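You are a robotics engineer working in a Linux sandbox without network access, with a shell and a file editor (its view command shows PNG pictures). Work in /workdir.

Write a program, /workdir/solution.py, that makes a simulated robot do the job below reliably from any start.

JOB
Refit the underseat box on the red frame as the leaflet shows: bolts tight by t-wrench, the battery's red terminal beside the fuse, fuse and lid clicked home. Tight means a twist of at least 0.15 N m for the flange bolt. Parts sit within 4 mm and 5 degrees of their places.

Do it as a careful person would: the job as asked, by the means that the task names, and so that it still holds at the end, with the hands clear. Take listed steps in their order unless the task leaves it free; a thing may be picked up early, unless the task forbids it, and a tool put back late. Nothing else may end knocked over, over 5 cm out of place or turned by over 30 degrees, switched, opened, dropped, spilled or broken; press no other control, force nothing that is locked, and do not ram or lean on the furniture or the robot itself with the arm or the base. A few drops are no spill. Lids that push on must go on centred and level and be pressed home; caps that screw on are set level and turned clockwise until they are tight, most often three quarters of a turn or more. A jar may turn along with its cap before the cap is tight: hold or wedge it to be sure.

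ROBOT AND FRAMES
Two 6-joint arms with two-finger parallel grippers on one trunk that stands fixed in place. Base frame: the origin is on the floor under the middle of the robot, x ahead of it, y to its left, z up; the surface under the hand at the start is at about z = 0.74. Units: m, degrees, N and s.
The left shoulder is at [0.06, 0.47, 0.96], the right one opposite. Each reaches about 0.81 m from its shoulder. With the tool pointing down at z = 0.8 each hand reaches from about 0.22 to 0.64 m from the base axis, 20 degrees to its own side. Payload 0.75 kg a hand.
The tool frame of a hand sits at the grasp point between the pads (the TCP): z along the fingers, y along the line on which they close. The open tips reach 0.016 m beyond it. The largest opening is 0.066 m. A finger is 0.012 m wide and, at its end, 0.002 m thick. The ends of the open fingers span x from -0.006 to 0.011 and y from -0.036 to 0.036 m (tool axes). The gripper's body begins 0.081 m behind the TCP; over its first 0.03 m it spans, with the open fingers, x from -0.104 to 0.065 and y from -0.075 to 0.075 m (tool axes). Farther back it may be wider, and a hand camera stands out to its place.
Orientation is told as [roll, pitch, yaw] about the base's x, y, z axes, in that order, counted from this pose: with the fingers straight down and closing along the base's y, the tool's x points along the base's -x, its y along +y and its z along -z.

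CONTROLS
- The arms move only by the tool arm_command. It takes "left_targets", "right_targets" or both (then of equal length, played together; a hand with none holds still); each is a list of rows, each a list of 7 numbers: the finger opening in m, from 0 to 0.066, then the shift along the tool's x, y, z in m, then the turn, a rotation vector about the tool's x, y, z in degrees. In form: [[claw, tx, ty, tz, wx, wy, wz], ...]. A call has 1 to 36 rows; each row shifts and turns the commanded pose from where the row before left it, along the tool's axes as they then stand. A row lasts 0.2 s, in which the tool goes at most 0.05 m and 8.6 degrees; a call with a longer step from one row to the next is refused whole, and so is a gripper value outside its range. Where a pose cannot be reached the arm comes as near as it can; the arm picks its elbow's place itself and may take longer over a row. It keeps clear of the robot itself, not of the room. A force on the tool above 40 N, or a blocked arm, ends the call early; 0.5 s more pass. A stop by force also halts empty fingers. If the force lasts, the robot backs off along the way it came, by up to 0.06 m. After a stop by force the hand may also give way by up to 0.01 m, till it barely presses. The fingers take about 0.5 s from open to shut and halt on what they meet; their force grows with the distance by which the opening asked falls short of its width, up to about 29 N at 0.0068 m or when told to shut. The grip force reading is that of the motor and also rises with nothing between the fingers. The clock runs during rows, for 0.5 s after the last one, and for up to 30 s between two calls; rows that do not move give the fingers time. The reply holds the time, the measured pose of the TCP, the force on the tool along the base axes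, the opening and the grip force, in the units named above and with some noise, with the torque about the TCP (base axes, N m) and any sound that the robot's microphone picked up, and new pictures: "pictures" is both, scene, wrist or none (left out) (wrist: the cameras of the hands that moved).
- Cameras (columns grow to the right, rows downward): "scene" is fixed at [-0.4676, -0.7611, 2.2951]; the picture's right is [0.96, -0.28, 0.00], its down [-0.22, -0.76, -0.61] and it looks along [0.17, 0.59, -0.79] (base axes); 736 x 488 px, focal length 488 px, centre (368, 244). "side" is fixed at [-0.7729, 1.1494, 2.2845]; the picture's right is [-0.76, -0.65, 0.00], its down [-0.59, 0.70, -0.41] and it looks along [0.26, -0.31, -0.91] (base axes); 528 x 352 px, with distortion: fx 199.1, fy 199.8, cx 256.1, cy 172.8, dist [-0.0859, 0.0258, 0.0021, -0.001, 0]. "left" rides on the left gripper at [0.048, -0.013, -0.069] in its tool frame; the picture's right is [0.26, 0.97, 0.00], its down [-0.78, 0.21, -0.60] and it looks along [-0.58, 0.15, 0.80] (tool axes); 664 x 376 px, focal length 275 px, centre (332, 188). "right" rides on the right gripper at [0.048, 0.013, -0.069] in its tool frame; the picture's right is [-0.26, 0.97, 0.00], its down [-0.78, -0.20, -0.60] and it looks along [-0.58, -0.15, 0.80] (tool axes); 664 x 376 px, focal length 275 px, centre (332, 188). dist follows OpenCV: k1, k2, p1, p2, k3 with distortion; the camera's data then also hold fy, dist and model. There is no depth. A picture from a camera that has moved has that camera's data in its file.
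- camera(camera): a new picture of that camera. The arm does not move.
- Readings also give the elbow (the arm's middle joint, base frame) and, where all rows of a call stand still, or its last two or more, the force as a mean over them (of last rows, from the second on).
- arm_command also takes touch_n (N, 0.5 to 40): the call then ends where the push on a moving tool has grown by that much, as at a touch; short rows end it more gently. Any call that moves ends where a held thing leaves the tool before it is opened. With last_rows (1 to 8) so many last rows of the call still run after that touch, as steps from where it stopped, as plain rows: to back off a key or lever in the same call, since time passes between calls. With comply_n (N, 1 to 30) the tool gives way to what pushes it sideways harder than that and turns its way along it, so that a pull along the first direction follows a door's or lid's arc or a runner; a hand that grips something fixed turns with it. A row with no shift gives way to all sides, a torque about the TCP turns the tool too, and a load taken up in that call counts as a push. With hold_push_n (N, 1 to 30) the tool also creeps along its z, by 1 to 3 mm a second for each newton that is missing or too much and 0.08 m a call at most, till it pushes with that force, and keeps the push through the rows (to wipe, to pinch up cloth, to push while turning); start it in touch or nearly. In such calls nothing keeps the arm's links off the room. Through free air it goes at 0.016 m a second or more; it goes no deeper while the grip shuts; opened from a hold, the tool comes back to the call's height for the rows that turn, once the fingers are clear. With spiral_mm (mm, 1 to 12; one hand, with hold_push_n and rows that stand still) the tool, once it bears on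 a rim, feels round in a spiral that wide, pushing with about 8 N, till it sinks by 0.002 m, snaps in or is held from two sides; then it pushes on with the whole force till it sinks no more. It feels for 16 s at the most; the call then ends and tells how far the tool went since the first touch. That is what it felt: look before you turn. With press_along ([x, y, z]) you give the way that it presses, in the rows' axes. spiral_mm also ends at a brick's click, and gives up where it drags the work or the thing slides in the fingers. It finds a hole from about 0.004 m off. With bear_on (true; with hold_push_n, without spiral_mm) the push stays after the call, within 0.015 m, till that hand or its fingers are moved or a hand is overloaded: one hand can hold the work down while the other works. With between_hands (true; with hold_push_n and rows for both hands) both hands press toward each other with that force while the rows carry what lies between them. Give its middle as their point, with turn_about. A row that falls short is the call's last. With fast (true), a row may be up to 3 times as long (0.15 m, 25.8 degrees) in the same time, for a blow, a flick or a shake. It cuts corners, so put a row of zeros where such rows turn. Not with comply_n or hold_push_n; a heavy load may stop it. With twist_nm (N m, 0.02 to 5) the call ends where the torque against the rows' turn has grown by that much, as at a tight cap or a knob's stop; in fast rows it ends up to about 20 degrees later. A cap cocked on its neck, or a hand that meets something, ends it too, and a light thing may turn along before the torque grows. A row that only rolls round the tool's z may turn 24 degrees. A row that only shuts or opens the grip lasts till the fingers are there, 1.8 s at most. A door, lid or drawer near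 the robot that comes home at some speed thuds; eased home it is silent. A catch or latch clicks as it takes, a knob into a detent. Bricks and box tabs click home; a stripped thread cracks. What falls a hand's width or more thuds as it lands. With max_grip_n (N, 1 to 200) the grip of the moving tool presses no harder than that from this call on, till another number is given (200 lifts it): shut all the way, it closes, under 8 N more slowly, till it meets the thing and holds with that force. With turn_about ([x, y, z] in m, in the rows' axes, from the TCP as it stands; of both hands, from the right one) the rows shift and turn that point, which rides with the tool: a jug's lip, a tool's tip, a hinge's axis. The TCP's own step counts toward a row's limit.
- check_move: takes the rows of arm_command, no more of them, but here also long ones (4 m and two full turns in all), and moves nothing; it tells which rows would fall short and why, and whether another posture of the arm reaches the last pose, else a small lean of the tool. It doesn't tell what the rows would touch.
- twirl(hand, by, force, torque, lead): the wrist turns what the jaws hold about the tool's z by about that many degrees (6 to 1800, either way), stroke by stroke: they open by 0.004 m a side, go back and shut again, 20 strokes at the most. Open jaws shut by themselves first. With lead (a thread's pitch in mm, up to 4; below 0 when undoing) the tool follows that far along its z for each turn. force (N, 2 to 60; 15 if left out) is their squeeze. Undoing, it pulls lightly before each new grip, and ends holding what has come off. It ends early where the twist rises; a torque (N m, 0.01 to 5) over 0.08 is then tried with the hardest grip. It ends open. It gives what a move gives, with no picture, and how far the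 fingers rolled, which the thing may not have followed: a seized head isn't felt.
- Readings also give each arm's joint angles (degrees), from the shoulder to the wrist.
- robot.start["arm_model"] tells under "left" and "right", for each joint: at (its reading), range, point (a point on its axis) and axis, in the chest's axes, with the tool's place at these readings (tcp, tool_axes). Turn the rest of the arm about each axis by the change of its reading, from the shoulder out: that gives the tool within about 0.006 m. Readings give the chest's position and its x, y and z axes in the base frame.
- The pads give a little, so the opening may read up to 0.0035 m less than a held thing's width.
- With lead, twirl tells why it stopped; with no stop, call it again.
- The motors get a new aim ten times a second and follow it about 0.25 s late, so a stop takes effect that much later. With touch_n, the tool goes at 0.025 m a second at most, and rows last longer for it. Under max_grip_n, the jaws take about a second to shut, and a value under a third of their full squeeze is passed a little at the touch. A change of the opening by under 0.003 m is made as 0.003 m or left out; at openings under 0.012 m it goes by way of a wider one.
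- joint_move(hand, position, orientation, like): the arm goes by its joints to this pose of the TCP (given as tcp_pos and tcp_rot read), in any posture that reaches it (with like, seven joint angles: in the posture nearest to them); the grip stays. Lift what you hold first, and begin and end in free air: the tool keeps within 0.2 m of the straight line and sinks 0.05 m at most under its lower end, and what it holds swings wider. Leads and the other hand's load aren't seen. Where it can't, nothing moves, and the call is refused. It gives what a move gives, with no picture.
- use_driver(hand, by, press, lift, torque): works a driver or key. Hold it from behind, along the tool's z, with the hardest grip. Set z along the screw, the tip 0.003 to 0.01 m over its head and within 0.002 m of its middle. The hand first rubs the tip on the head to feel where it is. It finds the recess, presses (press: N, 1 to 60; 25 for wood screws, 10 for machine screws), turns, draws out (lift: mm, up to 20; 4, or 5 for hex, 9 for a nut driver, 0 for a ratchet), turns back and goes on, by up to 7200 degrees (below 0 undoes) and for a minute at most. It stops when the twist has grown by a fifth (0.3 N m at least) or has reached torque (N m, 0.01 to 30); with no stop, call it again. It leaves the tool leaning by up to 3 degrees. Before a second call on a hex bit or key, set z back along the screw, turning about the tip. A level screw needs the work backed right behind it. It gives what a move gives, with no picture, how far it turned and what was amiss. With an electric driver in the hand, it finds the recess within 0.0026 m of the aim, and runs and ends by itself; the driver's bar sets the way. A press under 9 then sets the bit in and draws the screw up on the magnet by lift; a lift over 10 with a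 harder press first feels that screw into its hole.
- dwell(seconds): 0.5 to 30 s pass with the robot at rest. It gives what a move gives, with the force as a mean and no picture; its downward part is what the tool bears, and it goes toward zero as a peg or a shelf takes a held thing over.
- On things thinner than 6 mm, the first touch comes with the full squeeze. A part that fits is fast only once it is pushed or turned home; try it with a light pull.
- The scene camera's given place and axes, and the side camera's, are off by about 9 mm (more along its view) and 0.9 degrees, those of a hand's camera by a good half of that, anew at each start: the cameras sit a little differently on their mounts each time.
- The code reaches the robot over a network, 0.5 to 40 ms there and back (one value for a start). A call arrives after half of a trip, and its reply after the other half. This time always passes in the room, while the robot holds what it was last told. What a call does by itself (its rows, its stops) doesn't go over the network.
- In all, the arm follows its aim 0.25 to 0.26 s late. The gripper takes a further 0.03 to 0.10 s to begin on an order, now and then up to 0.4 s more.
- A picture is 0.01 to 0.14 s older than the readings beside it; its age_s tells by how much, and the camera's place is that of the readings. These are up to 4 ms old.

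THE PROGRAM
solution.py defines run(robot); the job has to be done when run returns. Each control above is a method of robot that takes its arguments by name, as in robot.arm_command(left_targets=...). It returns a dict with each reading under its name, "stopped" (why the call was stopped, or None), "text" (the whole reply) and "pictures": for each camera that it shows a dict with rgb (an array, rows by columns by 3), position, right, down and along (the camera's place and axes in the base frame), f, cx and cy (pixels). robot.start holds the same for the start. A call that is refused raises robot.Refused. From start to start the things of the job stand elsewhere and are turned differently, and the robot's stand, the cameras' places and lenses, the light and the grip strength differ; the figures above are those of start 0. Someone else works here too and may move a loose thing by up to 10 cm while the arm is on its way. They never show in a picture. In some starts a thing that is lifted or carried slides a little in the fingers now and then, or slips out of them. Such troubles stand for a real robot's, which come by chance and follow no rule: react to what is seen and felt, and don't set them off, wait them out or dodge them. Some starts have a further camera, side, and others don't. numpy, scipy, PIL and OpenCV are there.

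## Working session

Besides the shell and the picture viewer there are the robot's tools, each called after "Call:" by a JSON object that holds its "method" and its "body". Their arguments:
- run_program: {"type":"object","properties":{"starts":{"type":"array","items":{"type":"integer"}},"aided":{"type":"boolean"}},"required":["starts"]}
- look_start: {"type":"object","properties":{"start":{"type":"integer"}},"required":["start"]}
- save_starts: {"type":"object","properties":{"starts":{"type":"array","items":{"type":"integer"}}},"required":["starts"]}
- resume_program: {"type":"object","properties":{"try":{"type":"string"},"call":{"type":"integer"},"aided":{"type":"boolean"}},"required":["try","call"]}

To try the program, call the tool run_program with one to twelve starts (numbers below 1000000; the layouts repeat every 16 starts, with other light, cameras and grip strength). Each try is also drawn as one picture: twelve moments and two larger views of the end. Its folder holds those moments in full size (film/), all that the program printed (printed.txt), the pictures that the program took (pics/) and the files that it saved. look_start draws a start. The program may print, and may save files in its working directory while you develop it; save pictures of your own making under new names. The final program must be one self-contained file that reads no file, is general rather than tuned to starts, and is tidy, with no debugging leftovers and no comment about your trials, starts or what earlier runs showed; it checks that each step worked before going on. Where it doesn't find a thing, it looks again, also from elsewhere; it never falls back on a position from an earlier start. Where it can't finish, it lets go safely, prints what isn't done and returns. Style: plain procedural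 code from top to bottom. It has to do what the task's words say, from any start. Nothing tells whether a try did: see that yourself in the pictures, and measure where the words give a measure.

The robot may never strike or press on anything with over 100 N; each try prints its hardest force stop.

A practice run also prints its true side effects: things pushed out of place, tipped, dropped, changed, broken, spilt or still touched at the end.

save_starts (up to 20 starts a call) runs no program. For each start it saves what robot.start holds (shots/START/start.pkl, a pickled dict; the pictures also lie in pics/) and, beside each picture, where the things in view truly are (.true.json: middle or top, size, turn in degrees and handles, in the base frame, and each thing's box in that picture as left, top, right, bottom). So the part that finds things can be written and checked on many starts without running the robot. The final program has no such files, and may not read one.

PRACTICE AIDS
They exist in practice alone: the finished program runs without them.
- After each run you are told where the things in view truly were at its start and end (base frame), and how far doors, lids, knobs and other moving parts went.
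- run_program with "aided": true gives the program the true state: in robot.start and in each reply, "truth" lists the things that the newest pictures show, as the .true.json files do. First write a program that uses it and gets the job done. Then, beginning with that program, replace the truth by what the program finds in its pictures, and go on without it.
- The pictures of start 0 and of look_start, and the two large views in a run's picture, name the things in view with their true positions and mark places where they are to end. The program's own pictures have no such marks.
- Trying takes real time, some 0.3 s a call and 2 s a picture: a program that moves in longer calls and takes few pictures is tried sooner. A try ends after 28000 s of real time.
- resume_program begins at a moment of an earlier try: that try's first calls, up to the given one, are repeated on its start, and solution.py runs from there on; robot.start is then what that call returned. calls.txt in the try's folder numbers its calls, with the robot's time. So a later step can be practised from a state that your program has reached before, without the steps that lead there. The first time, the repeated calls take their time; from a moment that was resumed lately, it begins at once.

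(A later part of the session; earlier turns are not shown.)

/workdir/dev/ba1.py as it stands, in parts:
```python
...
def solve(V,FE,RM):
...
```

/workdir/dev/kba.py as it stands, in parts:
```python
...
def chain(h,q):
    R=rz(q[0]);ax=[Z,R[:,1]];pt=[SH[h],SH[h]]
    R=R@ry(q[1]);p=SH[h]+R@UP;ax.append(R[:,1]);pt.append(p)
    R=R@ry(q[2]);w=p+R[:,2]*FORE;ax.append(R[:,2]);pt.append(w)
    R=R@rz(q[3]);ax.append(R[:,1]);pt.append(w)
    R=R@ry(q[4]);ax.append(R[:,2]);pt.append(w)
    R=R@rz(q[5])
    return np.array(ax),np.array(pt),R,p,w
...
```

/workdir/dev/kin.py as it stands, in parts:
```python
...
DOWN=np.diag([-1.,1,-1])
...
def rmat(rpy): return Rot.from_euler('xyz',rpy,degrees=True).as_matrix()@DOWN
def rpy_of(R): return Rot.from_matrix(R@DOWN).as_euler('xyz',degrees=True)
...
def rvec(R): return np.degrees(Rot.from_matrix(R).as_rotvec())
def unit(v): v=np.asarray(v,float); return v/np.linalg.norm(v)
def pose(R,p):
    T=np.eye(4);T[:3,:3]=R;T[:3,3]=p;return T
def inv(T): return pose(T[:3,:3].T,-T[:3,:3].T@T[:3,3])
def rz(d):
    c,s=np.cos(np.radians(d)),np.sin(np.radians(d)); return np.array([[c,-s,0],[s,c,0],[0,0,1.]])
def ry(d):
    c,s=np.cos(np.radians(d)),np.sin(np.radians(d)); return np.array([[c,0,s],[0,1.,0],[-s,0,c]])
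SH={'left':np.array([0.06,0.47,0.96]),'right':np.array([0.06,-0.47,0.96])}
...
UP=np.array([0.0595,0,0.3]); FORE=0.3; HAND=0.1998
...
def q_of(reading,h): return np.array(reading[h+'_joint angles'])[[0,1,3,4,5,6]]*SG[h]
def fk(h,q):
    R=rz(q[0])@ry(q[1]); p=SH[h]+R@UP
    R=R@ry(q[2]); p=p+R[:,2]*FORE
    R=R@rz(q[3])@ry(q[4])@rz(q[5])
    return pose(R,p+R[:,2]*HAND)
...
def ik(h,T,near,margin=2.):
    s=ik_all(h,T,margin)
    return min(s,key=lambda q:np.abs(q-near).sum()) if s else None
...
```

Call:
{"method": "run_program", "body": {"starts": [0], "aided": true}}

```text
start 0: the program ran to its end; ended at 231 s after 78 calls; force stops 0; side effects: none; picture: runs/008_start0/film.png
truly, at the start (base frame, m): underseat box middle [0.55, -0.319, 0.795], turned -29.0 degrees; slim battery middle [0.544, 0.352, 0.787], turned -114.0 degrees; flange bolt middle [0.442, 0.474, 0.747], turned -140.0 degrees; flange bolt middle [0.388, 0.484, 0.755], turned -108.0 degrees; flange bolt middle [0.429, 0.415, 0.747], turned 37.0 degrees; fuse block middle [0.307, 0.223, 0.748], turned -166.0 degrees; battery lid middle [0.597, 0.506, 0.749], turned 169.0 degrees; short t-wrench middle [0.395, 0.54, 0.83], turned 0.0 degrees; leaflet middle [0.794, 0.387, 0.873], turned -88.0 degrees
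truly, at the end (base frame, m): underseat box middle [0.55, -0.319, 0.795], turned -29.0 degrees; slim battery middle [0.544, 0.352, 0.787], turned -114.0 degrees; flange bolt middle [0.442, 0.474, 0.747], turned -140.0 degrees; flange bolt middle [0.388, 0.484, 0.755], turned -108.0 degrees; flange bolt middle [0.429, 0.415, 0.747], turned 37.0 degrees; flange bolt middle [0.363, 0.324, 0.755], turned 79.0 degrees; fuse block middle [0.307, 0.223, 0.748], turned -166.0 degrees; battery lid middle [0.597, 0.506, 0.749], turned 169.0 degrees; short t-wrench middle [0.395, 0.54, 0.83], turned 0.0 degrees; leaflet middle [0.794, 0.387, 0.873], turned -88.0 degrees
-0.1  0.5  0.7] [-11.1, 0.5, -5.4] [0.09, -0.29, -0.06]
loop [-3.4 -0.1 -8.7] [ 0.2  1.4 -0.2] [-0.   0.3  0.8  0.   0.5  0.3] [-12.2, -0.1, -3.6] [0.07, -0.29, -0.02]
loop [-3.   0.6 -7.6] [ 0.3  1.2 -0.3] [ 0.1  0.2  0.8 -0.2  0.3  0.6] [-11.2, 0.7, -4.4] [0.0, -0.31, -0.02]
loop [-2.2 -0.2 -8. ] [ 0.1  1.4 -0.1] [-0.   0.5  0.3 -0.2  0.7  0.3] [-7.7, 0.1, -1.5] [0.01, 0.2, -0.02]
loop [-1.7  0.3 -8.3] [ 0.3  1.2 -0.3] [ 0.1  0.5  0.5 -0.1  0.3  0.6] [-11.9, 0.4, -4.8] [0.07, -0.3, -0.02]
loop [-2.2  0.3 -7.7] [ 0.5  1.3 -0.1] [-0.1  0.4  0.4  0.5  0.6 -0. ] [-11.4, 0.6, -4.4] [0.05, -0.32, -0.03]
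loop [-1.7  0.8 -7.5] [-0.1  1.4 -0.2] [ 0.2  0.5  0.2 -0.5  0.8  0.6] [-6.9, 1.0, -1.7] [-0.05, 0.11, 0.0]
loop2 [-2.5  0.3 -6.9] [ 0.4  1.3 -0.3] [-0.   0.3  0.4  0.   0.8  0.5] [-8.7, 0.1, -1.8] [0.08, 0.01, 0.0]
loop2 [-2.8  0.1 -6.6] [ 0.5  1.1 -0.5] [-0.   0.2  0.6  0.   0.4  0.6] [-11.8, 0.1, -3.6] [0.1, -0.31, -0.03]
loop2 [-2.9  0.5 -6.7] [ 0.6  1.2 -0.6] [-0.   0.2  0.6  0.1  0.5  0.7] [-11.4, 0.9, -3.8] [0.1, -0.35, -0.05]
loop2 [-2.4 -0.5 -7.2] [ 0.2  1.3 -0.3] [-0.1  0.4  0.3 -0.1  0.7  0.4] [-11.0, 0.3, -4.6] [0.09, -0.35, -0.02]
loop2 [-2.7  0.2 -5.9] [ 0.2  1.1 -0.4] [ 0.1  0.2  0.4 -0.3  0.6  0.6] [-11.3, 0.9, -3.7] [0.03, -0.24, -0.02]
loop2 [-2.8 -0.3 -6.4] [ 0.3  1.4 -0.1] [-0.1  0.3  0.2  0.1  1.   0.1] [-10.8, 0.7, -4.0] [0.06, -0.32, -0.04]
loop2 [-2.4  0.5 -6.3] [ 0.2  1.2 -0.1] [-0.   0.3  0.3 -0.1  0.7  0.3] [-9.0, 0.6, -2.7] [0.08, -0.12, -0.07]
loop2 [-2.5  0.1 -5.9] [ 0.2  1.4 -0.3] [ 0.1  0.3  0.1 -0.3  1.1  0.6] [-9.3, 0.2, -3.3] [0.09, -0.16, -0.02]
loop3 [-2.  -0.7 -6.4] [ 0.5  1.1 -0.3] [-0.1  0.3  0.4  0.2  0.5  0.3] [-11.1, 0.4, -3.6] [0.1, -0.28, 0.02]
loop3 [-2.4  0.2 -6.2] [ 0.1  1.  -0.1] [ 0.1  0.2  0.5 -0.2  0.4  0.4] [-11.0, 0.4, -4.9] [-0.02, -0.31, -0.03]
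loop3 [-1.5 -0.7 -5.9] [ 0.5  1.1 -0.4] [-0.1  0.4  0.2  0.3  0.6  0.3] [-11.5, 0.4, -4.1] [0.07, -0.3, -0.08]
loop3 [-3.   0.1 -5.6] [ 0.4  1.1 -0.4] [-0.   0.1  0.5  0.1  0.5  0.5] [-11.1, 0.2, -5.1] [0.08, -0.36, -0.01]
loop3 [-2.3 -0.1 -7. ] [ 0.4  1.2 -0.6] [-0.   0.3  0.5 -0.3  0.5  0.9] [-11.6, -0.6, -3.4] [0.08, -0.34, -0.05]
loop3 [-2.5  0.9 -6.9] [ 0.2  1.3 -0.2] [ 0.1  0.3  0.4 -0.2  0.7  0.6] [-11.2, 1.2, -3.5] [-0.11, -0.31, 0.01]
loop3 [-2.6  0.2 -6.3] [ 0.5  1.1 -0.4] [-0.   0.2  0.5  0.   0.5  0.7] [-12.0, -0.5, -3.7] [0.11, -0.25, -0.01]
loop3 [-3.   1.4 -6.3] [ 0.2  1.  -0.1] [ 0.2  0.1  0.7 -0.1  0.3  0.4] [-10.6, 0.6, -3.1] [-0.11, -0.32, -0.02]
```

```bash
cd /workdir; cat runs/008_start0/printed.txt
```

```text
jm [-1.2 -0.9 -4.5] [0.  0.6 0. ] [-0.1  0.2  0.3  0.   0.2 -0. ] [1.7, -0.4, 4.9] [-0.08, 0.27, 0.03]
zero [-1.  -0.8 -5. ] [ 0.   0.6 -0.1] [-0.1  0.3  0.4  0.   0.1 -0. ] [-1.3, 0.2, 3.1] [-0.08, 0.05, 0.03]
zero [-1.1 -1.  -5. ] [ 0.   0.6 -0.1] [-0.1  0.3  0.4  0.   0.1 -0. ] [-1.8, -0.3, 3.2] [-0.06, 0.06, 0.03]
zero [-1.2 -1.  -5.2] [ 0.   0.7 -0.1] [-0.1  0.3  0.4  0.   0.1 -0. ] [-1.7, 0.0, 1.4] [-0.09, 0.02, 0.0]
zero [-1.2 -1.  -5.4] [ 0.   0.7 -0.1] [-0.1  0.3  0.4  0.   0.1 -0. ] [-2.7, 0.6, 1.7] [-0.05, 0.03, 0.01]
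zero [-1.2 -1.  -5.7] [ 0.   0.7 -0.1] [-0.1  0.3  0.4  0.   0.1 -0. ] [-1.0, -0.2, 2.6] [-0.1, 0.05, 0.01]
zero [-1.2 -0.9 -5.9] [ 0.   0.7 -0.1] [-0.1  0.3  0.4  0.   0.1 -0. ] [-1.0, 0.3, 1.9] [-0.08, 0.16, 0.04]
zero [-1.2 -0.9 -6.1] [ 0.1  0.8 -0. ] [-0.1  0.3  0.4  0.   0.1 -0. ] [-1.2, 0.5, 2.8] [-0.03, 0.09, 0.0]
zero [-1.2 -1.  -6.2] [ 0.1  0.8 -0. ] [-0.1  0.3  0.5  0.   0.1 -0. ] [-1.2, 0.3, 1.6] [-0.06, 0.11, 0.01]
y-0.2 [-1.2 -1.  -6.4] [ 0.1  0.8 -0. ] [-0.1  0.4  0.5  0.   0.1 -0. ] [-1.2, -0.2, 2.5] [-0.03, 0.08, 0.03]
y-0.4 [-1.2 -1.  -6.5] [ 0.1  0.8 -0. ] [-0.1  0.4  0.5  0.   0.1 -0. ] [-2.6, -0.4, 2.5] [-0.05, 0.1, 0.02]
y-0.6 [-1.2 -1.  -6.7] [ 0.1  0.8 -0. ] [-0.1  0.4  0.5  0.   0.1 -0. ] [-1.7, 0.8, 1.7] [-0.06, 0.1, -0.01]
y-0.8 [-1.4 -0.8 -7.1] [ 0.1  0.8 -0. ] [-0.1  0.4  0.5  0.   0.1 -0. ] [-1.2, 0.2, 1.4] [-0.06, 0.07, 0.03]
y-1.0 [-1.4 -0.7 -7.3] [ 0.1  0.9 -0. ] [-0.1  0.4  0.5  0.1  0.1 -0.1] [-1.5, 0.0, 0.0] [-0.07, -0.08, -0.01]
y-1.2 [-1.4 -0.7 -7.4] [ 0.1  0.9 -0. ] [-0.1  0.4  0.5  0.1  0.1 -0.1] [-1.6, 0.6, 1.1] [-0.06, -0.09, 0.03]
y-1.4 [-1.5 -0.7 -7.5] [ 0.1  0.9 -0. ] [-0.1  0.4  0.5  0.1  0.1 -0.1] [-0.8, 0.7, 0.8] [-0.05, -0.01, 0.01]
y-1.6 [-1.5 -0.7 -7.6] [0.2 0.9 0. ] [-0.1  0.4  0.5  0.1  0.1 -0.1] [-0.4, 0.8, 0.9] [-0.05, -0.01, 0.02]
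y-1.8 [-1.2 -0.6 -7.3] [ 0.1  0.9 -0. ] [-0.1  0.4  0.5  0.1  0.1 -0.1] [-4.8, 0.9, -0.2] [-0.1, -0.05, -0.01]
y-2.0 [-1.1 -0.6 -7.4] [ 0.1  0.9 -0. ] [-0.1  0.4  0.5  0.1  0.1 -0.1] [-5.1, 1.3, 0.1] [-0.04, -0.03, 0.02]
y-2.2 [-1.1 -0.6 -7.4] [0.2 0.9 0.1] [-0.1  0.4  0.5  0.2  0.1 -0.3] [-3.2, 1.1, 0.6] [-0.09, 0.0, 0.05]
y-2.4 [-1.1 -0.6 -7.5] [0.2 0.9 0.1] [-0.1  0.5  0.5  0.2  0.1 -0.3] [-2.9, 1.1, 0.8] [-0.08, 0.03, -0.02]
y-2.6 [-1.1 -0.6 -7.6] [0.2 0.9 0. ] [-0.1  0.5  0.5  0.2  0.1 -0.3] [-3.3, 0.4, 0.8] [-0.08, 0.01, 0.03]
y-2.8 [-1.  -0.7 -7.6] [0.2 0.9 0. ] [-0.1  0.5  0.5  0.2  0.1 -0.3] [-3.0, 0.3, 0.0] [-0.04, 0.0, 0.01]
y-3.0 [-1.2 -1.7 -8. ] [0.2 0.9 0. ] [-0.3  0.5  0.5  0.4  0.1 -0.5] [-3.1, 0.5, 1.4] [-0.04, 0.06, 0.02]
y-3.2 [-1.1 -1.7 -8.1] [0.2 0.9 0. ] [-0.3  0.5  0.5  0.4  0.1 -0.5] [-2.9, -0.2, 1.4] [-0.05, 0.08, 0.0]
y-3.4 [-1.1 -1.8 -8.2] [0.2 1.  0. ] [-0.3  0.5  0.5  0.4  0.1 -0.5] [-2.5, 0.5, 0.3] [-0.05, 0.03, 0.01]
y-3.6 [-1.1 -1.8 -8.2] [0.2 1.  0. ] [-0.3  0.5  0.5  0.4  0.1 -0.5] [-4.1, 0.7, 0.0] [-0.06, 0.04, -0.02]
y-3.8 [-1.1 -1.8 -8.3] [0.2 1.  0. ] [-0.3  0.5  0.5  0.4  0.1 -0.5] [-3.2, 1.0, 0.8] [-0.06, 0.09, 0.01]
y-4.0 [-1.1 -2.9 -8.2] [0.2 1.  0. ] [-0.4  0.5  0.5  0.5  0.1 -0.7] [-0.5, 0.3, 0.8] [-0.06, 0.12, 0.03]
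y-4.2 [-1.1 -3.  -8.3] [0.2 1.  0. ] [-0.4  0.5  0.5  0.5  0.1 -0.7] [-3.8, 0.2, -1.7] [-0.04, -0.12, -0.03]
y-4.4 [-1.1 -3.  -8.3] [0.2 1.  0. ] [-0.4  0.5  0.5  0.5  0.1 -0.7] [-3.5, 0.9, -0.9] [-0.08, -0.1, 0.01]
y-4.6 [-1.  -3.  -8.3] [0.2 1.  0. ] [-0.4  0.5  0.5  0.5  0.1 -0.7] [-3.6, 0.4, -0.6] [-0.08, -0.11, -0.01]
y-4.8 [-1.  -3.1 -8.4] [0.2 1.  0. ] [-0.4  0.6  0.5  0.5  0.1 -0.7] [-4.0, 1.0, -0.9] [-0.01, -0.1, 0.03]
y-5.0 [-1.1 -3.6 -8.4] [0.2 1.  0. ] [-0.6  0.6  0.5  0.6  0.1 -0.9] [-3.1, 0.9, -0.6] [-0.04, -0.09, 0.0]
loop [ -2.3  -1.2 -10.4] [ 0.2  1.  -0.3] [-0.1  0.4  1.1  0.  -0.4  0.3] [-11.7, 0.8, -4.7] [0.1, -0.28, -0.03]
loop [-2.7  0.1 -8.8] [ 0.2  1.2 -0.4] [ 0.1  0.3  0.8 -0.4  0.2  0.8] [-11.4, 0.2, -4.6] [0.12, -0.34, 0.0]
loop [-2.4 -0.2 -9.1] [ 0.   1.3 -0.1] [-0.   0.5  0.6 -0.2  0.3  0.2] [-6.2, 0.7, 0.4] [-0.04, 0.24, 0.0]
loop [-2.7 -0.1 -9. ] [ 0.5  1.3 -0.2] [-0.2  0.3  0.8  0.6  0.3 -0.1] [-12.4, 1.2, -3.6] [0.07, -0.33, -0.04]
loop [-2.7  0.3 -9.2] [ 0.5  1.  -0.3] [-0.   0.2  1.1  0.2 -0.2  0.3] [-11.1, 0.5, -4.6] [0.07, -0.27, -0.02]
loop [-2.6  0.8 -8.7] [ 0.4  1.4 -0.3] [ 0.1  0.4  0.6 -0.1  0.5  0.7] [-11.1, 0.5, -5.4] [0.09, -0.29, -0.06]
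loop [-3.4 -0.1 -8.7] [ 0.2  1.4 -0.2] [-0.   0.3  0.8  0.   0.5  0.3] [-12.2, -0.1, -3.6] [0.07, -0.29, -0.02]
loop [-3.   0.6 -7.6] [ 0.3  1.2 -0.3] [ 0.1  0.2  0.8 -0.2  0.3  0.6] [-11.2, 0.7, -4.4] [0.0, -0.31, -0.02]
loop [-2.2 -0.2 -8. ] [ 0.1  1.4 -0.1] [-0.   0.5  0.3 -0.2  0.7  0.3] [-7.7, 0.1, -1.5] [0.01, 0.2, -0.02]
loop [-1.7  0.3 -8.3] [ 0.3  1.2 -0.3] [ 0.1  0.5  0.5 -0.1  0.3  0.6] [-11.9, 0.4, -4.8] [0.07, -0.3, -0.02]
loop [-2.2  0.3 -7.7] [ 0.5  1.3 -0.1] [-0.1  0.4  0.4  0.5  0.6 -0. ] [-11.4, 0.6, -4.4] [0.05, -0.32, -0.03]
loop [-1.7  0.8 -7.5] [-0.1  1.4 -0.2] [ 0.2  0.5  0.2 -0.5  0.8  0.6] [-6.9, 1.0, -1.7] [-0.05, 0.11, 0.0]
loop2 [-2.5  0.3 -6.9] [ 0.4  1.3 -0.3] [-0.   0.3  0.4  0.   0.8  0.5] [-8.7, 0.1, -1.8] [0.08, 0.01, 0.0]
loop2 [-2.8  0.1 -6.6] [ 0.5  1.1 -0.5] [-0.   0.2  0.6  0.   0.4  0.6] [-11.8, 0.1, -3.6] [0.1, -0.31, -0.03]
loop2 [-2.9  0.5 -6.7] [ 0.6  1.2 -0.6] [-0.   0.2  0.6  0.1  0.5  0.7] [-11.4, 0.9, -3.8] [0.1, -0.35, -0.05]
loop2 [-2.4 -0.5 -7.2] [ 0.2  1.3 -0.3] [-0.1  0.4  0.3 -0.1  0.7  0.4] [-11.0, 0.3, -4.6] [0.09, -0.35, -0.02]
loop2 [-2.7  0.2 -5.9] [ 0.2  1.1 -0.4] [ 0.1  0.2  0.4 -0.3  0.6  0.6] [-11.3, 0.9, -3.7] [0.03, -0.24, -0.02]
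loop2 [-2.8 -0.3 -6.4] [ 0.3  1.4 -0.1] [-0.1  0.3  0.2  0.1  1.   0.1] [-10.8, 0.7, -4.0] [0.06, -0.32, -0.04]
loop2 [-2.4  0.5 -6.3] [ 0.2  1.2 -0.1] [-0.   0.3  0.3 -0.1  0.7  0.3] [-9.0, 0.6, -2.7] [0.08, -0.12, -0.07]
loop2 [-2.5  0.1 -5.9] [ 0.2  1.4 -0.3] [ 0.1  0.3  0.1 -0.3  1.1  0.6] [-9.3, 0.2, -3.3] [0.09, -0.16, -0.02]
loop3 [-2.  -0.7 -6.4] [ 0.5  1.1 -0.3] [-0.1  0.3  0.4  0.2  0.5  0.3] [-11.1, 0.4, -3.6] [0.1, -0.28, 0.02]
loop3 [-2.4  0.2 -6.2] [ 0.1  1.  -0.1] [ 0.1  0.2  0.5 -0.2  0.4  0.4] [-11.0, 0.4, -4.9] [-0.02, -0.31, -0.03]
loop3 [-1.5 -0.7 -5.9] [ 0.5  1.1 -0.4] [-0.1  0.4  0.2  0.3  0.6  0.3] [-11.5, 0.4, -4.1] [0.07, -0.3, -0.08]
loop3 [-3.   0.1 -5.6] [ 0.4  1.1 -0.4] [-0.   0.1  0.5  0.1  0.5  0.5] [-11.1, 0.2, -5.1] [0.08, -0.36, -0.01]
loop3 [-2.3 -0.1 -7. ] [ 0.4  1.2 -0.6] [-0.   0.3  0.5 -0.3  0.5  0.9] [-11.6, -0.6, -3.4] [0.08, -0.34, -0.05]
loop3 [-2.5  0.9 -6.9] [ 0.2  1.3 -0.2] [ 0.1  0.3  0.4 -0.2  0.7  0.6] [-11.2, 1.2, -3.5] [-0.11, -0.31, 0.01]
loop3 [-2.6  0.2 -6.3] [ 0.5  1.1 -0.4] [-0.   0.2  0.5  0.   0.5  0.7] [-12.0, -0.5, -3.7] [0.11, -0.25, -0.01]
loop3 [-3.   1.4 -6.3] [ 0.2  1.  -0.1] [ 0.2  0.1  0.7 -0.1  0.3  0.4] [-10.6, 0.6, -3.1] [-0.11, -0.32, -0.02]
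```

```bash
cd /workdir; export OMP_NUM_THREADS=1 OPENBLAS_NUM_THREADS=1; cat > /tmp/a.py <<'E'
import sys;sys.path.insert(0,'/workdir/dev')
from ld import *
from kba import chain,grav
from scipy.optimize import least_squares
D=pickle.load(open('/workdir/tmp/fr.pkl','rb'))
def J(h,q):
    ax,pt,R,el,w=chain(h,q);p=fk(h,q)[:3,3]
    return np.r_[np.cross(ax,p-pt).T,ax.T]
for h in D:
    d=D[h];rows=[]
    for i in range(1,len(d)):
        dq=d[i][1]-d[i-1][1]
        if np.abs(dq).max()<4 and np.abs(dq).max()>1: rows.append((J(h,d[i][0]),np.radians((d[i][1]-d[i][0])-(d[i-1][1]-d[i-1][0])),np.array(d[i][4])-d[i-1][4],np.array(d[i][5])-d[i-1][5]))
    Js,e,F,T=[np.array([r[k] for r in rows]) for k in range(4)]
    tau=np.einsum('nij,ni->nj',Js,np.c_[F,T]);tauF=np.einsum('nij,ni->nj',Js[:,:3],F);tauT=np.einsum('nij,ni->nj',Js[:,3:],T)
    for name,t in(('full',tau),('F',tauF),('T',tauT)):
        print(h,name,[(round((t[:,j]@e[:,j])/(e[:,j]@e[:,j]),1),round(np.corrcoef(t[:,j],e[:,j])[0,1],2),round(t[:,j].std(),2)) for j in range(6)])
    def res(k): return np.concatenate([np.linalg.pinv(Js[i,:3].T)@(k*e[i])-F[i] for i in range(len(e))])
    r=least_squares(res,np.ones(6)*50);print(r.x.round(1),r.fun.std(),F.std())
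    def res(k): return np.concatenate([(np.linalg.solve((Js[i]*np.r_[1,1,1,[k[6]]*3][:,None])@(Js[i]*np.r_[1,1,1,[k[6]]*3][:,None]).T+k[7]**2*np.eye(6),(Js[i]*np.r_[1,1,1,[k[6]]*3][:,None])@(k[:6]*e[i]))*np.r_[1,1,1,[k[6]]*3]-np.r_[F[i],T[i]])*[1,1,1,5,5,5] for i in range(len(e))])
    r=least_squares(res,[50,200,200,10,30,10,1,0.05]);print(r.x.round(3),r.fun.std(),F.std())
E
python3 /tmp/a.py
```

```text
left full [(np.float64(-23.5), np.float64(-0.09), np.float64(1.18)), (np.float64(-50.7), np.float64(-0.39), np.float64(1.95)), (np.float64(-254.3), np.float64(-0.85), np.float64(3.83)), (np.float64(-7.3), np.float64(-0.11), np.float64(0.49)), (np.float64(-9.3), np.float64(-0.03), np.float64(2.43)), (np.float64(1.2), np.float64(0.11), np.float64(0.06))]
left F [(np.float64(-30.6), np.float64(-0.11), np.float64(1.22)), (np.float64(-50.6), np.float64(-0.37), np.float64(2.02)), (np.float64(-256.2), np.float64(-0.85), np.float64(3.9)), (np.float64(6.6), np.float64(0.13), np.float64(0.48)), (np.float64(34.7), np.float64(0.09), np.float64(2.47)), (np.float64(0.0), np.float64(0.09), np.float64(0.0))]
left T [(np.float64(7.2), np.float64(0.17), np.float64(0.2)), (np.float64(-0.2), np.float64(-0.0), np.float64(0.35)), (np.float64(2.0), np.float64(0.07), np.float64(0.35)), (np.float64(-13.9), np.float64(-0.84), np.float64(0.14)), (np.float64(-44.0), np.float64(-0.75), np.float64(0.4)), (np.float64(1.2), np.float64(0.11), np.float64(0.06))]
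[ -79.  -150.1 -318.9 -270.2  -93.1   50. ] 4.499945475512378 7.863115723991915
[   -9.001  -144.744  -297.115   -15.906   -25.742    -4.198 -6169.628    -0.207] 3.8615208836939896 7.863115723991915
right full [(np.float64(-118.4), np.float64(-0.28), np.float64(1.53)), (np.float64(-39.4), np.float64(-0.46), np.float64(1.39)), (np.float64(-170.0), np.float64(-0.65), np.float64(3.33)), (np.float64(-19.6), np.float64(-0.23), np.float64(0.59)), (np.float64(-3.0), np.float64(-0.01), np.float64(2.51)), (np.float64(-1.6), np.float64(-0.27), np.float64(0.04))]
right F [(np.float64(-124.0), np.float64(-0.29), np.float64(1.58)), (np.float64(-39.5), np.float64(-0.42), np.float64(1.52)), (np.float64(-176.5), np.float64(-0.66), np.float64(3.42)), (np.float64(-5.6), np.float64(-0.08), np.float64(0.55)), (np.float64(30.8), np.float64(0.09), np.float64(2.54)), (np.float64(0.0), np.float64(0.01), np.float64(0.0))]
right T [(np.float64(5.6), np.float64(0.08), np.float64(0.24)), (np.float64(0.0), np.float64(0.0), np.float64(0.31)), (np.float64(6.5), np.float64(0.27), np.float64(0.31)), (np.float64(-14.0), np.float64(-0.72), np.float64(0.12)), (np.float64(-33.8), np.float64(-0.65), np.float64(0.41)), (np.float64(-1.6), np.float64(-0.27), np.float64(0.04))]
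[ -77.9 -147.1 -328.2  -72.5 -323.5   50. ] 5.026095611621831 7.911640509752421
[ -53.955 -127.823 -202.512   -6.574   -5.624   -3.253 1686.28     0.198] 4.421306763054779 7.911640509752421
```

```bash
cd /workdir; cat > dev/mot1.py <<'E'
import pickle,time
HANDS=('left','right')
ARM={}
NOW={}
LOG=[]
MOUNT0={h:pose(Rot.from_matrix(np.array([[0.2565*s,0.9666,0],[-0.7752,0.2057*s,-0.5972],[-0.5772,0.1532*s,0.8021]]).T).as_matrix(),[0.0477,-0.0127*s,-0.0697]) for h,s in(('left',1),('right',-1))}
STIFF=np.array([43.,265,227,12,37,10])
def ex(v): return pose(Rot.from_rotvec(np.radians(v[3:])).as_matrix(),np.array(v[:3])/1000)
def shift(p): return pose(np.eye(3),p)
def at(T,p): return np.asarray(p,float)@T[:3,:3].T+T[:3,3]
def ang(A,B): return np.linalg.norm(rvec(A[:3,:3].T@B[:3,:3]))
def call(name,**kw):
    r=getattr(NOW['robot'],name)(**kw)
    if 't' in r: NOW['last']=r
    if 'truth' in r: NOW['truth']=r['truth']
    for l in r['text'].split('\n'):
        k=l.split(':')[0]
        if not any(s in k for s in('_tcp','_force','_torque','_gap','_joint','_elbow','chest','allow a turn','age_s','camera','picture')) and k!='t' and l.strip(): print('   [%d %s] %s'%(len(LOG),name,l[:400]))
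    LOG.append((name,kw,dict(r),{h:dict(ARM[h]) for h in ARM}))
    return r
def dump(): pickle.dump(LOG,open('log.pkl','wb'))
def read_pose(h,r=None):
    r=r or NOW['last'];return pose(rmat(r[h+'_tcp_rot']),r[h+'_tcp_pos'])
def joints(h,r=None):
    r=r or NOW['last'];q=q_of(r,h);p=ik(h,read_pose(h,r),q,-10)
    return p if p is not None and np.abs(p-q).max()<0.3 else q
def true_fk(h,q): return ARM[h]['base']@fk(h,q+ARM[h]['offs'])
def here(h): return true_fk(h,joints(h))
def solve(h,T,near=None,margin=4.):
    q=ik(h,inv(ARM[h]['base'])@T,ARM[h]['q'] if near is None else near,margin)
    return None if q is None else q-ARM[h]['offs']
def chain(h,q):
    R=rz(q[0]);ax=[Z,R[:,1]];pt=[SH[h],SH[h]]
    R=R@ry(q[1]);p=SH[h]+R@UP;ax.append(R[:,1]);pt.append(p)
    R=R@ry(q[2]);w=p+R[:,2]*FORE;ax.append(R[:,2]);pt.append(w)
    R=R@rz(q[3]);ax.append(R[:,1]);pt.append(w)
    R=R@ry(q[4]);ax.append(R[:,2]);pt.append(w)
    return np.array(ax),np.array(pt),R[:,2]
def torques(h,q,force,point=None):
    ax,pt,z=chain(h,q)
    return np.cross(ax,(pt[5]+z*HAND if point is None else point)-pt)@force
def band(h,q):
    "Sag of each joint under gravity, and half the width of its friction band, in degrees."
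    ax,pt,z=chain(h,q);el,w=pt[2],pt[3]
    g=np.zeros(6)
    for m,c,k in((0.8,SH[h]+0.7*(el-SH[h]),2),(0.35,el+0.35*(w-el),3),(0.45,el+0.85*(w-el),4),(0.85,w+z*0.07,6)):
        g[:k]+=np.cross(ax[:k],c-pt[:k])[:,2]*-9.81*m
    load=torques(h,q,-Z*9.81*ARM[h]['load'])
    sag=g*[0,0.125,0.15,0.5,0.3,0]+np.degrees(load/STIFF)
    return sag,np.array([0.13,0.19,0.12,0.22,0.25,0.11])+np.abs(g+load)*[0,0.08,0.083,0.12,0,0]
def aim(h,q,s):
    sag,f=band(h,q);return q-sag-ARM[h]['bias']+f*s
def rows_for(h,aims,gap,wiggle=()):
    a=ARM[h];rows=[];prev=a['aim']
    for i,q in enumerate(aims):
        T=fk(h,q)
        n=int(max(np.linalg.norm((T-a['cmd'])[:3,3])/0.045,ang(T,a['cmd'])/8))+1
        for k in range(1,n+1):
            T=fk(h,prev+(q-prev)*k/n);D=inv(a['cmd'])@T;a['cmd']=T
            rows.append([float(x) for x in(gap,*D[:3,3],*rvec(D[:3,:3]))])
        prev=q
    a['aim']=prev
    return rows
def send(h,aims,gap=None,**kw):
    if gap is not None: ARM[h]['gap']=gap
    rows=rows_for(h,aims,ARM[h]['gap'])
    for i in range(0,len(rows),36):
        r=call('arm_command',**{h+'_targets':rows[i:i+36]},**kw)
        if r['stopped']: print('!!',r['stopped']);ARM[h]['cmd']=read_pose(h);ARM[h]['aim']=ARM[h]['q']=joints(h);break
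    return r
ROLL=np.array([0,0,0,0,0,1.])
def follow(h,qs,gap=None,wig=0,hold=1,push=None,**kw):
    "Lead the joints through qs, taking up their friction on the way and easing off at the end."
    a=ARM[h];prev=joints(h);aims=[];s=np.zeros(6)
    for i,q in enumerate(qs):
        d=q-prev;s=np.where(np.abs(d)>0.03,np.sign(d),s);prev=np.where(np.abs(d)>0.03,q,prev)
        aims.append(aim(h,q,s))
    if wig: aims+=[aims[-1]+ROLL*wig,aims[-1]-ROLL*wig*0]
    aims+=[aims[-1]]*hold+[aim(h,q,0)]
    a['q']=q
    r=send(h,aims,gap,**kw)
    a['s']=s
    return r
def arc(h,q0,q1,step=0.035,turn=7.):
    n=1
    while True:
        qs=[q0+(q1-q0)*i/n for i in range(n+1)];Ts=[fk(h,q) for q in qs]
        m=max(max(np.linalg.norm((a-b)[:3,3])/step,ang(a,b)/turn) for a,b in zip(Ts,Ts[1:]))
        if m<=1: return qs[1:]
        n=max(n+1,int(n*m))
def between(A,B,t): return pose(Rot.from_rotvec(t*Rot.from_matrix(B[:3,:3]@A[:3,:3].T).as_rotvec()).as_matrix()@A[:3,:3],A[:3,3]+t*(B-A)[:3,3])
def straight(h,q0,B,step=0.02,turn=6.):
    A=true_fk(h,q0);n=int(max(np.linalg.norm((B-A)[:3,3])/step,ang(A,B)/turn))+1;qs=[q0]
    for i in range(1,n+1):
        q=solve(h,between(A,B,i/n),qs[-1],1.)
        if q is None or np.abs(q-qs[-1]).max()>40: return None
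        qs.append(q)
    return qs[1:]
def learn(h,gain=1.):
    a=ARM[h];a['bias']=a['bias']+gain*np.clip(joints(h)-a['q'],-1.5,1.5)
def miss(h): return (here(h)-true_fk(h,ARM[h]['q']))[:3,3]
def settle(h,tol=0.0004,tries=6,wig=2,verbose=False):
    for k in range(tries):
        e=miss(h)
        if verbose: print('   settle',k,(e*1000).round(1),(joints(h)-ARM[h]['q']).round(2))
        if np.linalg.norm(e)<tol and np.abs(joints(h)-ARM[h]['q']).max()<0.7: return True
        learn(h,0.7)
        follow(h,[ARM[h]['q']],wig=wig)
    return False
def goq(h,q,gap=None,**kw): return follow(h,arc(h,ARM[h]['q'],q),gap,**kw)
def go(h,T,gap=None,**kw):
    q=solve(h,T)
    if q is None: raise RuntimeError('unreachable %s %s'%(h,T[:3,3]))
    return goq(h,q,gap,**kw)
def line(h,T,gap=None,step=0.02,turn=6.,**kw):
    qs=straight(h,ARM[h]['q'],T,step,turn)
    if qs is None: raise RuntimeError('no line %s %s'%(h,T[:3,3]))
    return follow(h,qs,gap,**kw)
def grip(h,gap,rows=1,**kw): return send(h,[ARM[h]['aim']]*rows,gap,**kw)
def snap(h): return call('camera',camera=h)
def resync(h):
    a=ARM[h];q=joints(h);a['bias']=np.zeros(6);a['q']=q;a['aim']=aim(h,q,0);a['cmd']=T=fk(h,a['aim'])
    call('joint_move',hand=h,position=T[:3,3].tolist(),orientation=rpy_of(T[:3,:3]).tolist())
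def init(robot):
    NOW['robot']=robot;NOW['last']=robot.start;NOW['truth']=robot.start.get('truth')
    for h in HANDS:
        q=joints(h)
        ARM[h]=dict(q=q,aim=q,cmd=fk(h,q),bias=np.zeros(6),gap=0.066 if robot.start[h+'_finger_gap']>0.06 else 0,load=0,base=np.eye(4),offs=np.zeros(6),mount=MOUNT0[h])
    LOG.append(('start',{},dict(robot.start),{h:dict(ARM[h]) for h in ARM}))
def view_pose(h,target,dist,tilt,az,spin=0,px=(332,120)):
    "camera at dist from target, looking tilt deg off vertical toward azimuth az; target lands at pixel px"
    Rc=rz(az)@ry(-tilt)@np.array([[0,1,0],[1,0,0],[0,0,-1.]]).T@rz(spin)
    d=unit([(px[0]-332)/275.4,(px[1]-188)/275.4,1])
    return pose(Rc,np.array(target)-Rc@d*dist)@inv(ARM[h]['mount'])
E
cat > dev/e4.py <<'E'
def run(robot):
    init(robot)
    rng=np.random.default_rng(3)
    np.set_printoptions(suppress=True,linewidth=200)
    try:
        for h in HANDS: resync(h)
        go('right',pose(rmat([0,0,0]),[0.35,-0.45,1.08]))
        h='left';s=1
        for wig in (0,1,3):
            print('WIG',wig);k=0
            while k<8:
                T=pose(rz(rng.uniform(-80,30)*s)@ry(-rng.uniform(0,70))@DOWN@rz(rng.uniform(-90,90)),[rng.uniform(.35,.6),s*rng.uniform(.1,.42),rng.uniform(1.03,1.06)])
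                q=solve(h,T,margin=10)
                if q is None or abs(q[3])>100 or q[4]<15 or q[2]<28: continue
                if min(fk(h,t)[2,3] for t in arc(h,ARM[h]['q'],q))<1.0: continue
                k+=1
                goq(h,q);print(' far',(miss(h)*1000).round(1),ARM[h]['bias'].round(2));learn(h,0.5)
                line(h,shift([0,0,-0.02])@T,step=0.006,wig=wig)
                settle(h,0.0003,6,wig,True)
    finally: dump()
E
cat dev/kin.py dev/mot1.py dev/e4.py > solution.py
```

```text
(no output)
```

Call:
{"method": "run_program", "body": {"starts": [0], "aided": true}}

```text
start 0: the program ran to its end; ended at 322 s after 182 calls; force stops 0; side effects: none; picture: runs/009_start0/film.png
truly, at the start (base frame, m): underseat box middle [0.55, -0.319, 0.795], turned -29.0 degrees; slim battery middle [0.544, 0.352, 0.787], turned -114.0 degrees; flange bolt middle [0.442, 0.474, 0.747], turned -140.0 degrees; flange bolt middle [0.388, 0.484, 0.755], turned -108.0 degrees; flange bolt middle [0.429, 0.415, 0.747], turned 37.0 degrees; fuse block middle [0.307, 0.223, 0.748], turned -166.0 degrees; battery lid middle [0.597, 0.506, 0.749], turned 169.0 degrees; short t-wrench middle [0.395, 0.54, 0.83], turned 0.0 degrees; leaflet middle [0.794, 0.387, 0.873], turned -88.0 degrees
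truly, at the end (base frame, m): underseat box middle [0.55, -0.319, 0.795], turned -29.0 degrees; slim battery middle [0.544, 0.352, 0.787], turned -114.0 degrees; flange bolt middle [0.442, 0.474, 0.747], turned -140.0 degrees; flange bolt middle [0.388, 0.484, 0.755], turned -108.0 degrees; flange bolt middle [0.429, 0.415, 0.747], turned 37.0 degrees; fuse block middle [0.307, 0.223, 0.748], turned -166.0 degrees; battery lid middle [0.597, 0.506, 0.749], turned 169.0 degrees; coolant bottle middle [0.382, -0.657, 1.059], turned 176.0 degrees; lid middle [0.243, -0.661, 1.121], turned 177.0 degrees; short t-wrench middle [0.395, 0.54, 0.83], turned 0.0 degrees; motor oil bottle middle [0.094, -0.655, 1.059], turned -180.0 degrees; leaflet middle [0.794, 0.387, 0.873], turned -88.0 degrees; motor oil bottle middle [-0.044, -0.655, 1.059], turned 177.0 degrees
 -0.1  -0.12]
 far [-0.2  1.6 -0.9] [-0.06 -0.04  0.27  0.01 -0.29 -0.11]
   settle 0 [-0.1 -0.6  0.9] [-0.05 -0.2   0.21 -0.02 -0.33  0.21]
   settle 1 [-0.5  0.8 -1.1] [ 0.02  0.17 -0.15  0.08  0.47 -0.12]
   settle 2 [0.4 0.7 0.7] [ 0.05 -0.08  0.02  0.11 -0.06 -0.21]
   settle 3 [-0.4 -0.5 -1.3] [-0.01  0.17 -0.09 -0.18  0.2   0.31]
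   settle 4 [0.9 0.8 1.3] [ 0.03 -0.25  0.27  0.3  -0.5  -0.07]
   settle 5 [-0.6 -1.6 -0.5] [-0.09  0.24 -0.36 -0.28  0.42  0.18]
 far [-1.1 -0.8  2.2] [-0.02 -0.    0.26  0.02 -0.06  0.05]
   settle 0 [ 1.   1.6 -2.4] [ 0.13 -0.06  0.59  0.17 -0.58  0.15]
   settle 1 [ 0.  -0.3 -0. ] [ 0.04  0.13 -0.22 -0.19  0.18 -0.13]
 far [-0.6 -0.3  1.1] [ 0.02 -0.2   0.74  0.12 -0.47  0.07]
   settle 0 [ 1.2 -0.1 -1. ] [ 0.04  0.26 -0.19 -0.06 -0.05  0.04]
   settle 1 [-1.4  0.7  1.2] [ 0.03 -0.06 -0.18  0.05  0.62  0.17]
   settle 2 [-0.  -0.6 -0.4] [-0.06  0.13 -0.14 -0.01  0.12 -0.31]
   settle 3 [ 1.6 -0.5  0.8] [ 0.01  0.04 -0.14 -0.08 -0.33  0.41]
   settle 4 [-1.1  1.1  0.1] [-0.01 -0.19  0.19  0.28  0.14 -0.12]
   settle 5 [ 1.3 -1.6 -0.8] [-0.01  0.23 -0.09 -0.39 -0.3   0.42]
 far [-0.3 -1.8 -0.3] [-0.03 -0.04  0.44  0.02 -0.39  0.45]
   settle 0 [ 0.4  1.4 -0.5] [ 0.07  0.04 -0.    0.1   0.25 -0.32]
   settle 1 [-0.5  0.1  2.8] [-0.04 -0.33  0.06  0.05 -0.07 -0.23]
   settle 2 [ 0.1 -0.1 -1.9] [-0.    0.31 -0.23 -0.16  0.31  0.16]
   settle 3 [0.8 0.3 0.7] [-0.04  0.01  0.04  0.6  -0.06 -0.47]
   settle 4 [-0.1 -0.4  0.7] [ 0.04 -0.04 -0.12 -0.3  -0.03  0.03]
   settle 5 [ 0.5  0.2 -2.2] [ 0.04  0.23  0.03  0.1  -0.03  0.02]
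 far [ 0.6 -0.8  0.8] [-0.05  0.25  0.11  0.24 -0.07 -0.31]
   settle 0 [-0.5  1.  -0.4] [ 0.   -0.09  0.19  0.05  0.09 -0.1 ]
   settle 1 [-1.1 -1.5  0. ] [-0.06 -0.03 -0.2  -0.66  0.03  0.6 ]
   settle 2 [1.4 1.3 0.2] [ 0.14 -0.04  0.21  0.52 -0.23 -0.29]
   settle 3 [-2.2 -0.4 -0.8] [-0.24 -0.04  0.06 -0.27  0.38  0.06]
   settle 4 [ 0.5 -0.7  0.9] [-0.07 -0.01 -0.04  0.28 -0.12 -0.25]
   settle 5 [-1.   1.6 -1.6] [ 0.04 -0.05  0.25 -0.16  0.21  0.02]
 far [ 0.7 -0.4  1.9] [-0.18  0.13  0.28  0.02  0.23 -0.22]
   settle 0 [ 0.6 -0.1 -0.3] [ 0.03 -0.03  0.16  0.11 -0.41  0.18]
   settle 1 [ 0.8 -1.2  2. ] [-0.07 -0.08 -0.21  0.   -0.15 -0.42]
   settle 2 [-1.   1.1 -2.3] [-0.02  0.18  0.17  0.12  0.27 -0.  ]
   settle 3 [ 2. -1.  4.] [ 0.04 -0.18 -0.39  0.05 -0.25 -0.12]
   settle 4 [-1.5  1.1 -2.3] [ 0.12  0.08  0.19 -0.32  0.24  0.44]
   settle 5 [1.4 0.5 3.1] [ 0.09 -0.24 -0.14  0.25 -0.2  -0.48]
```

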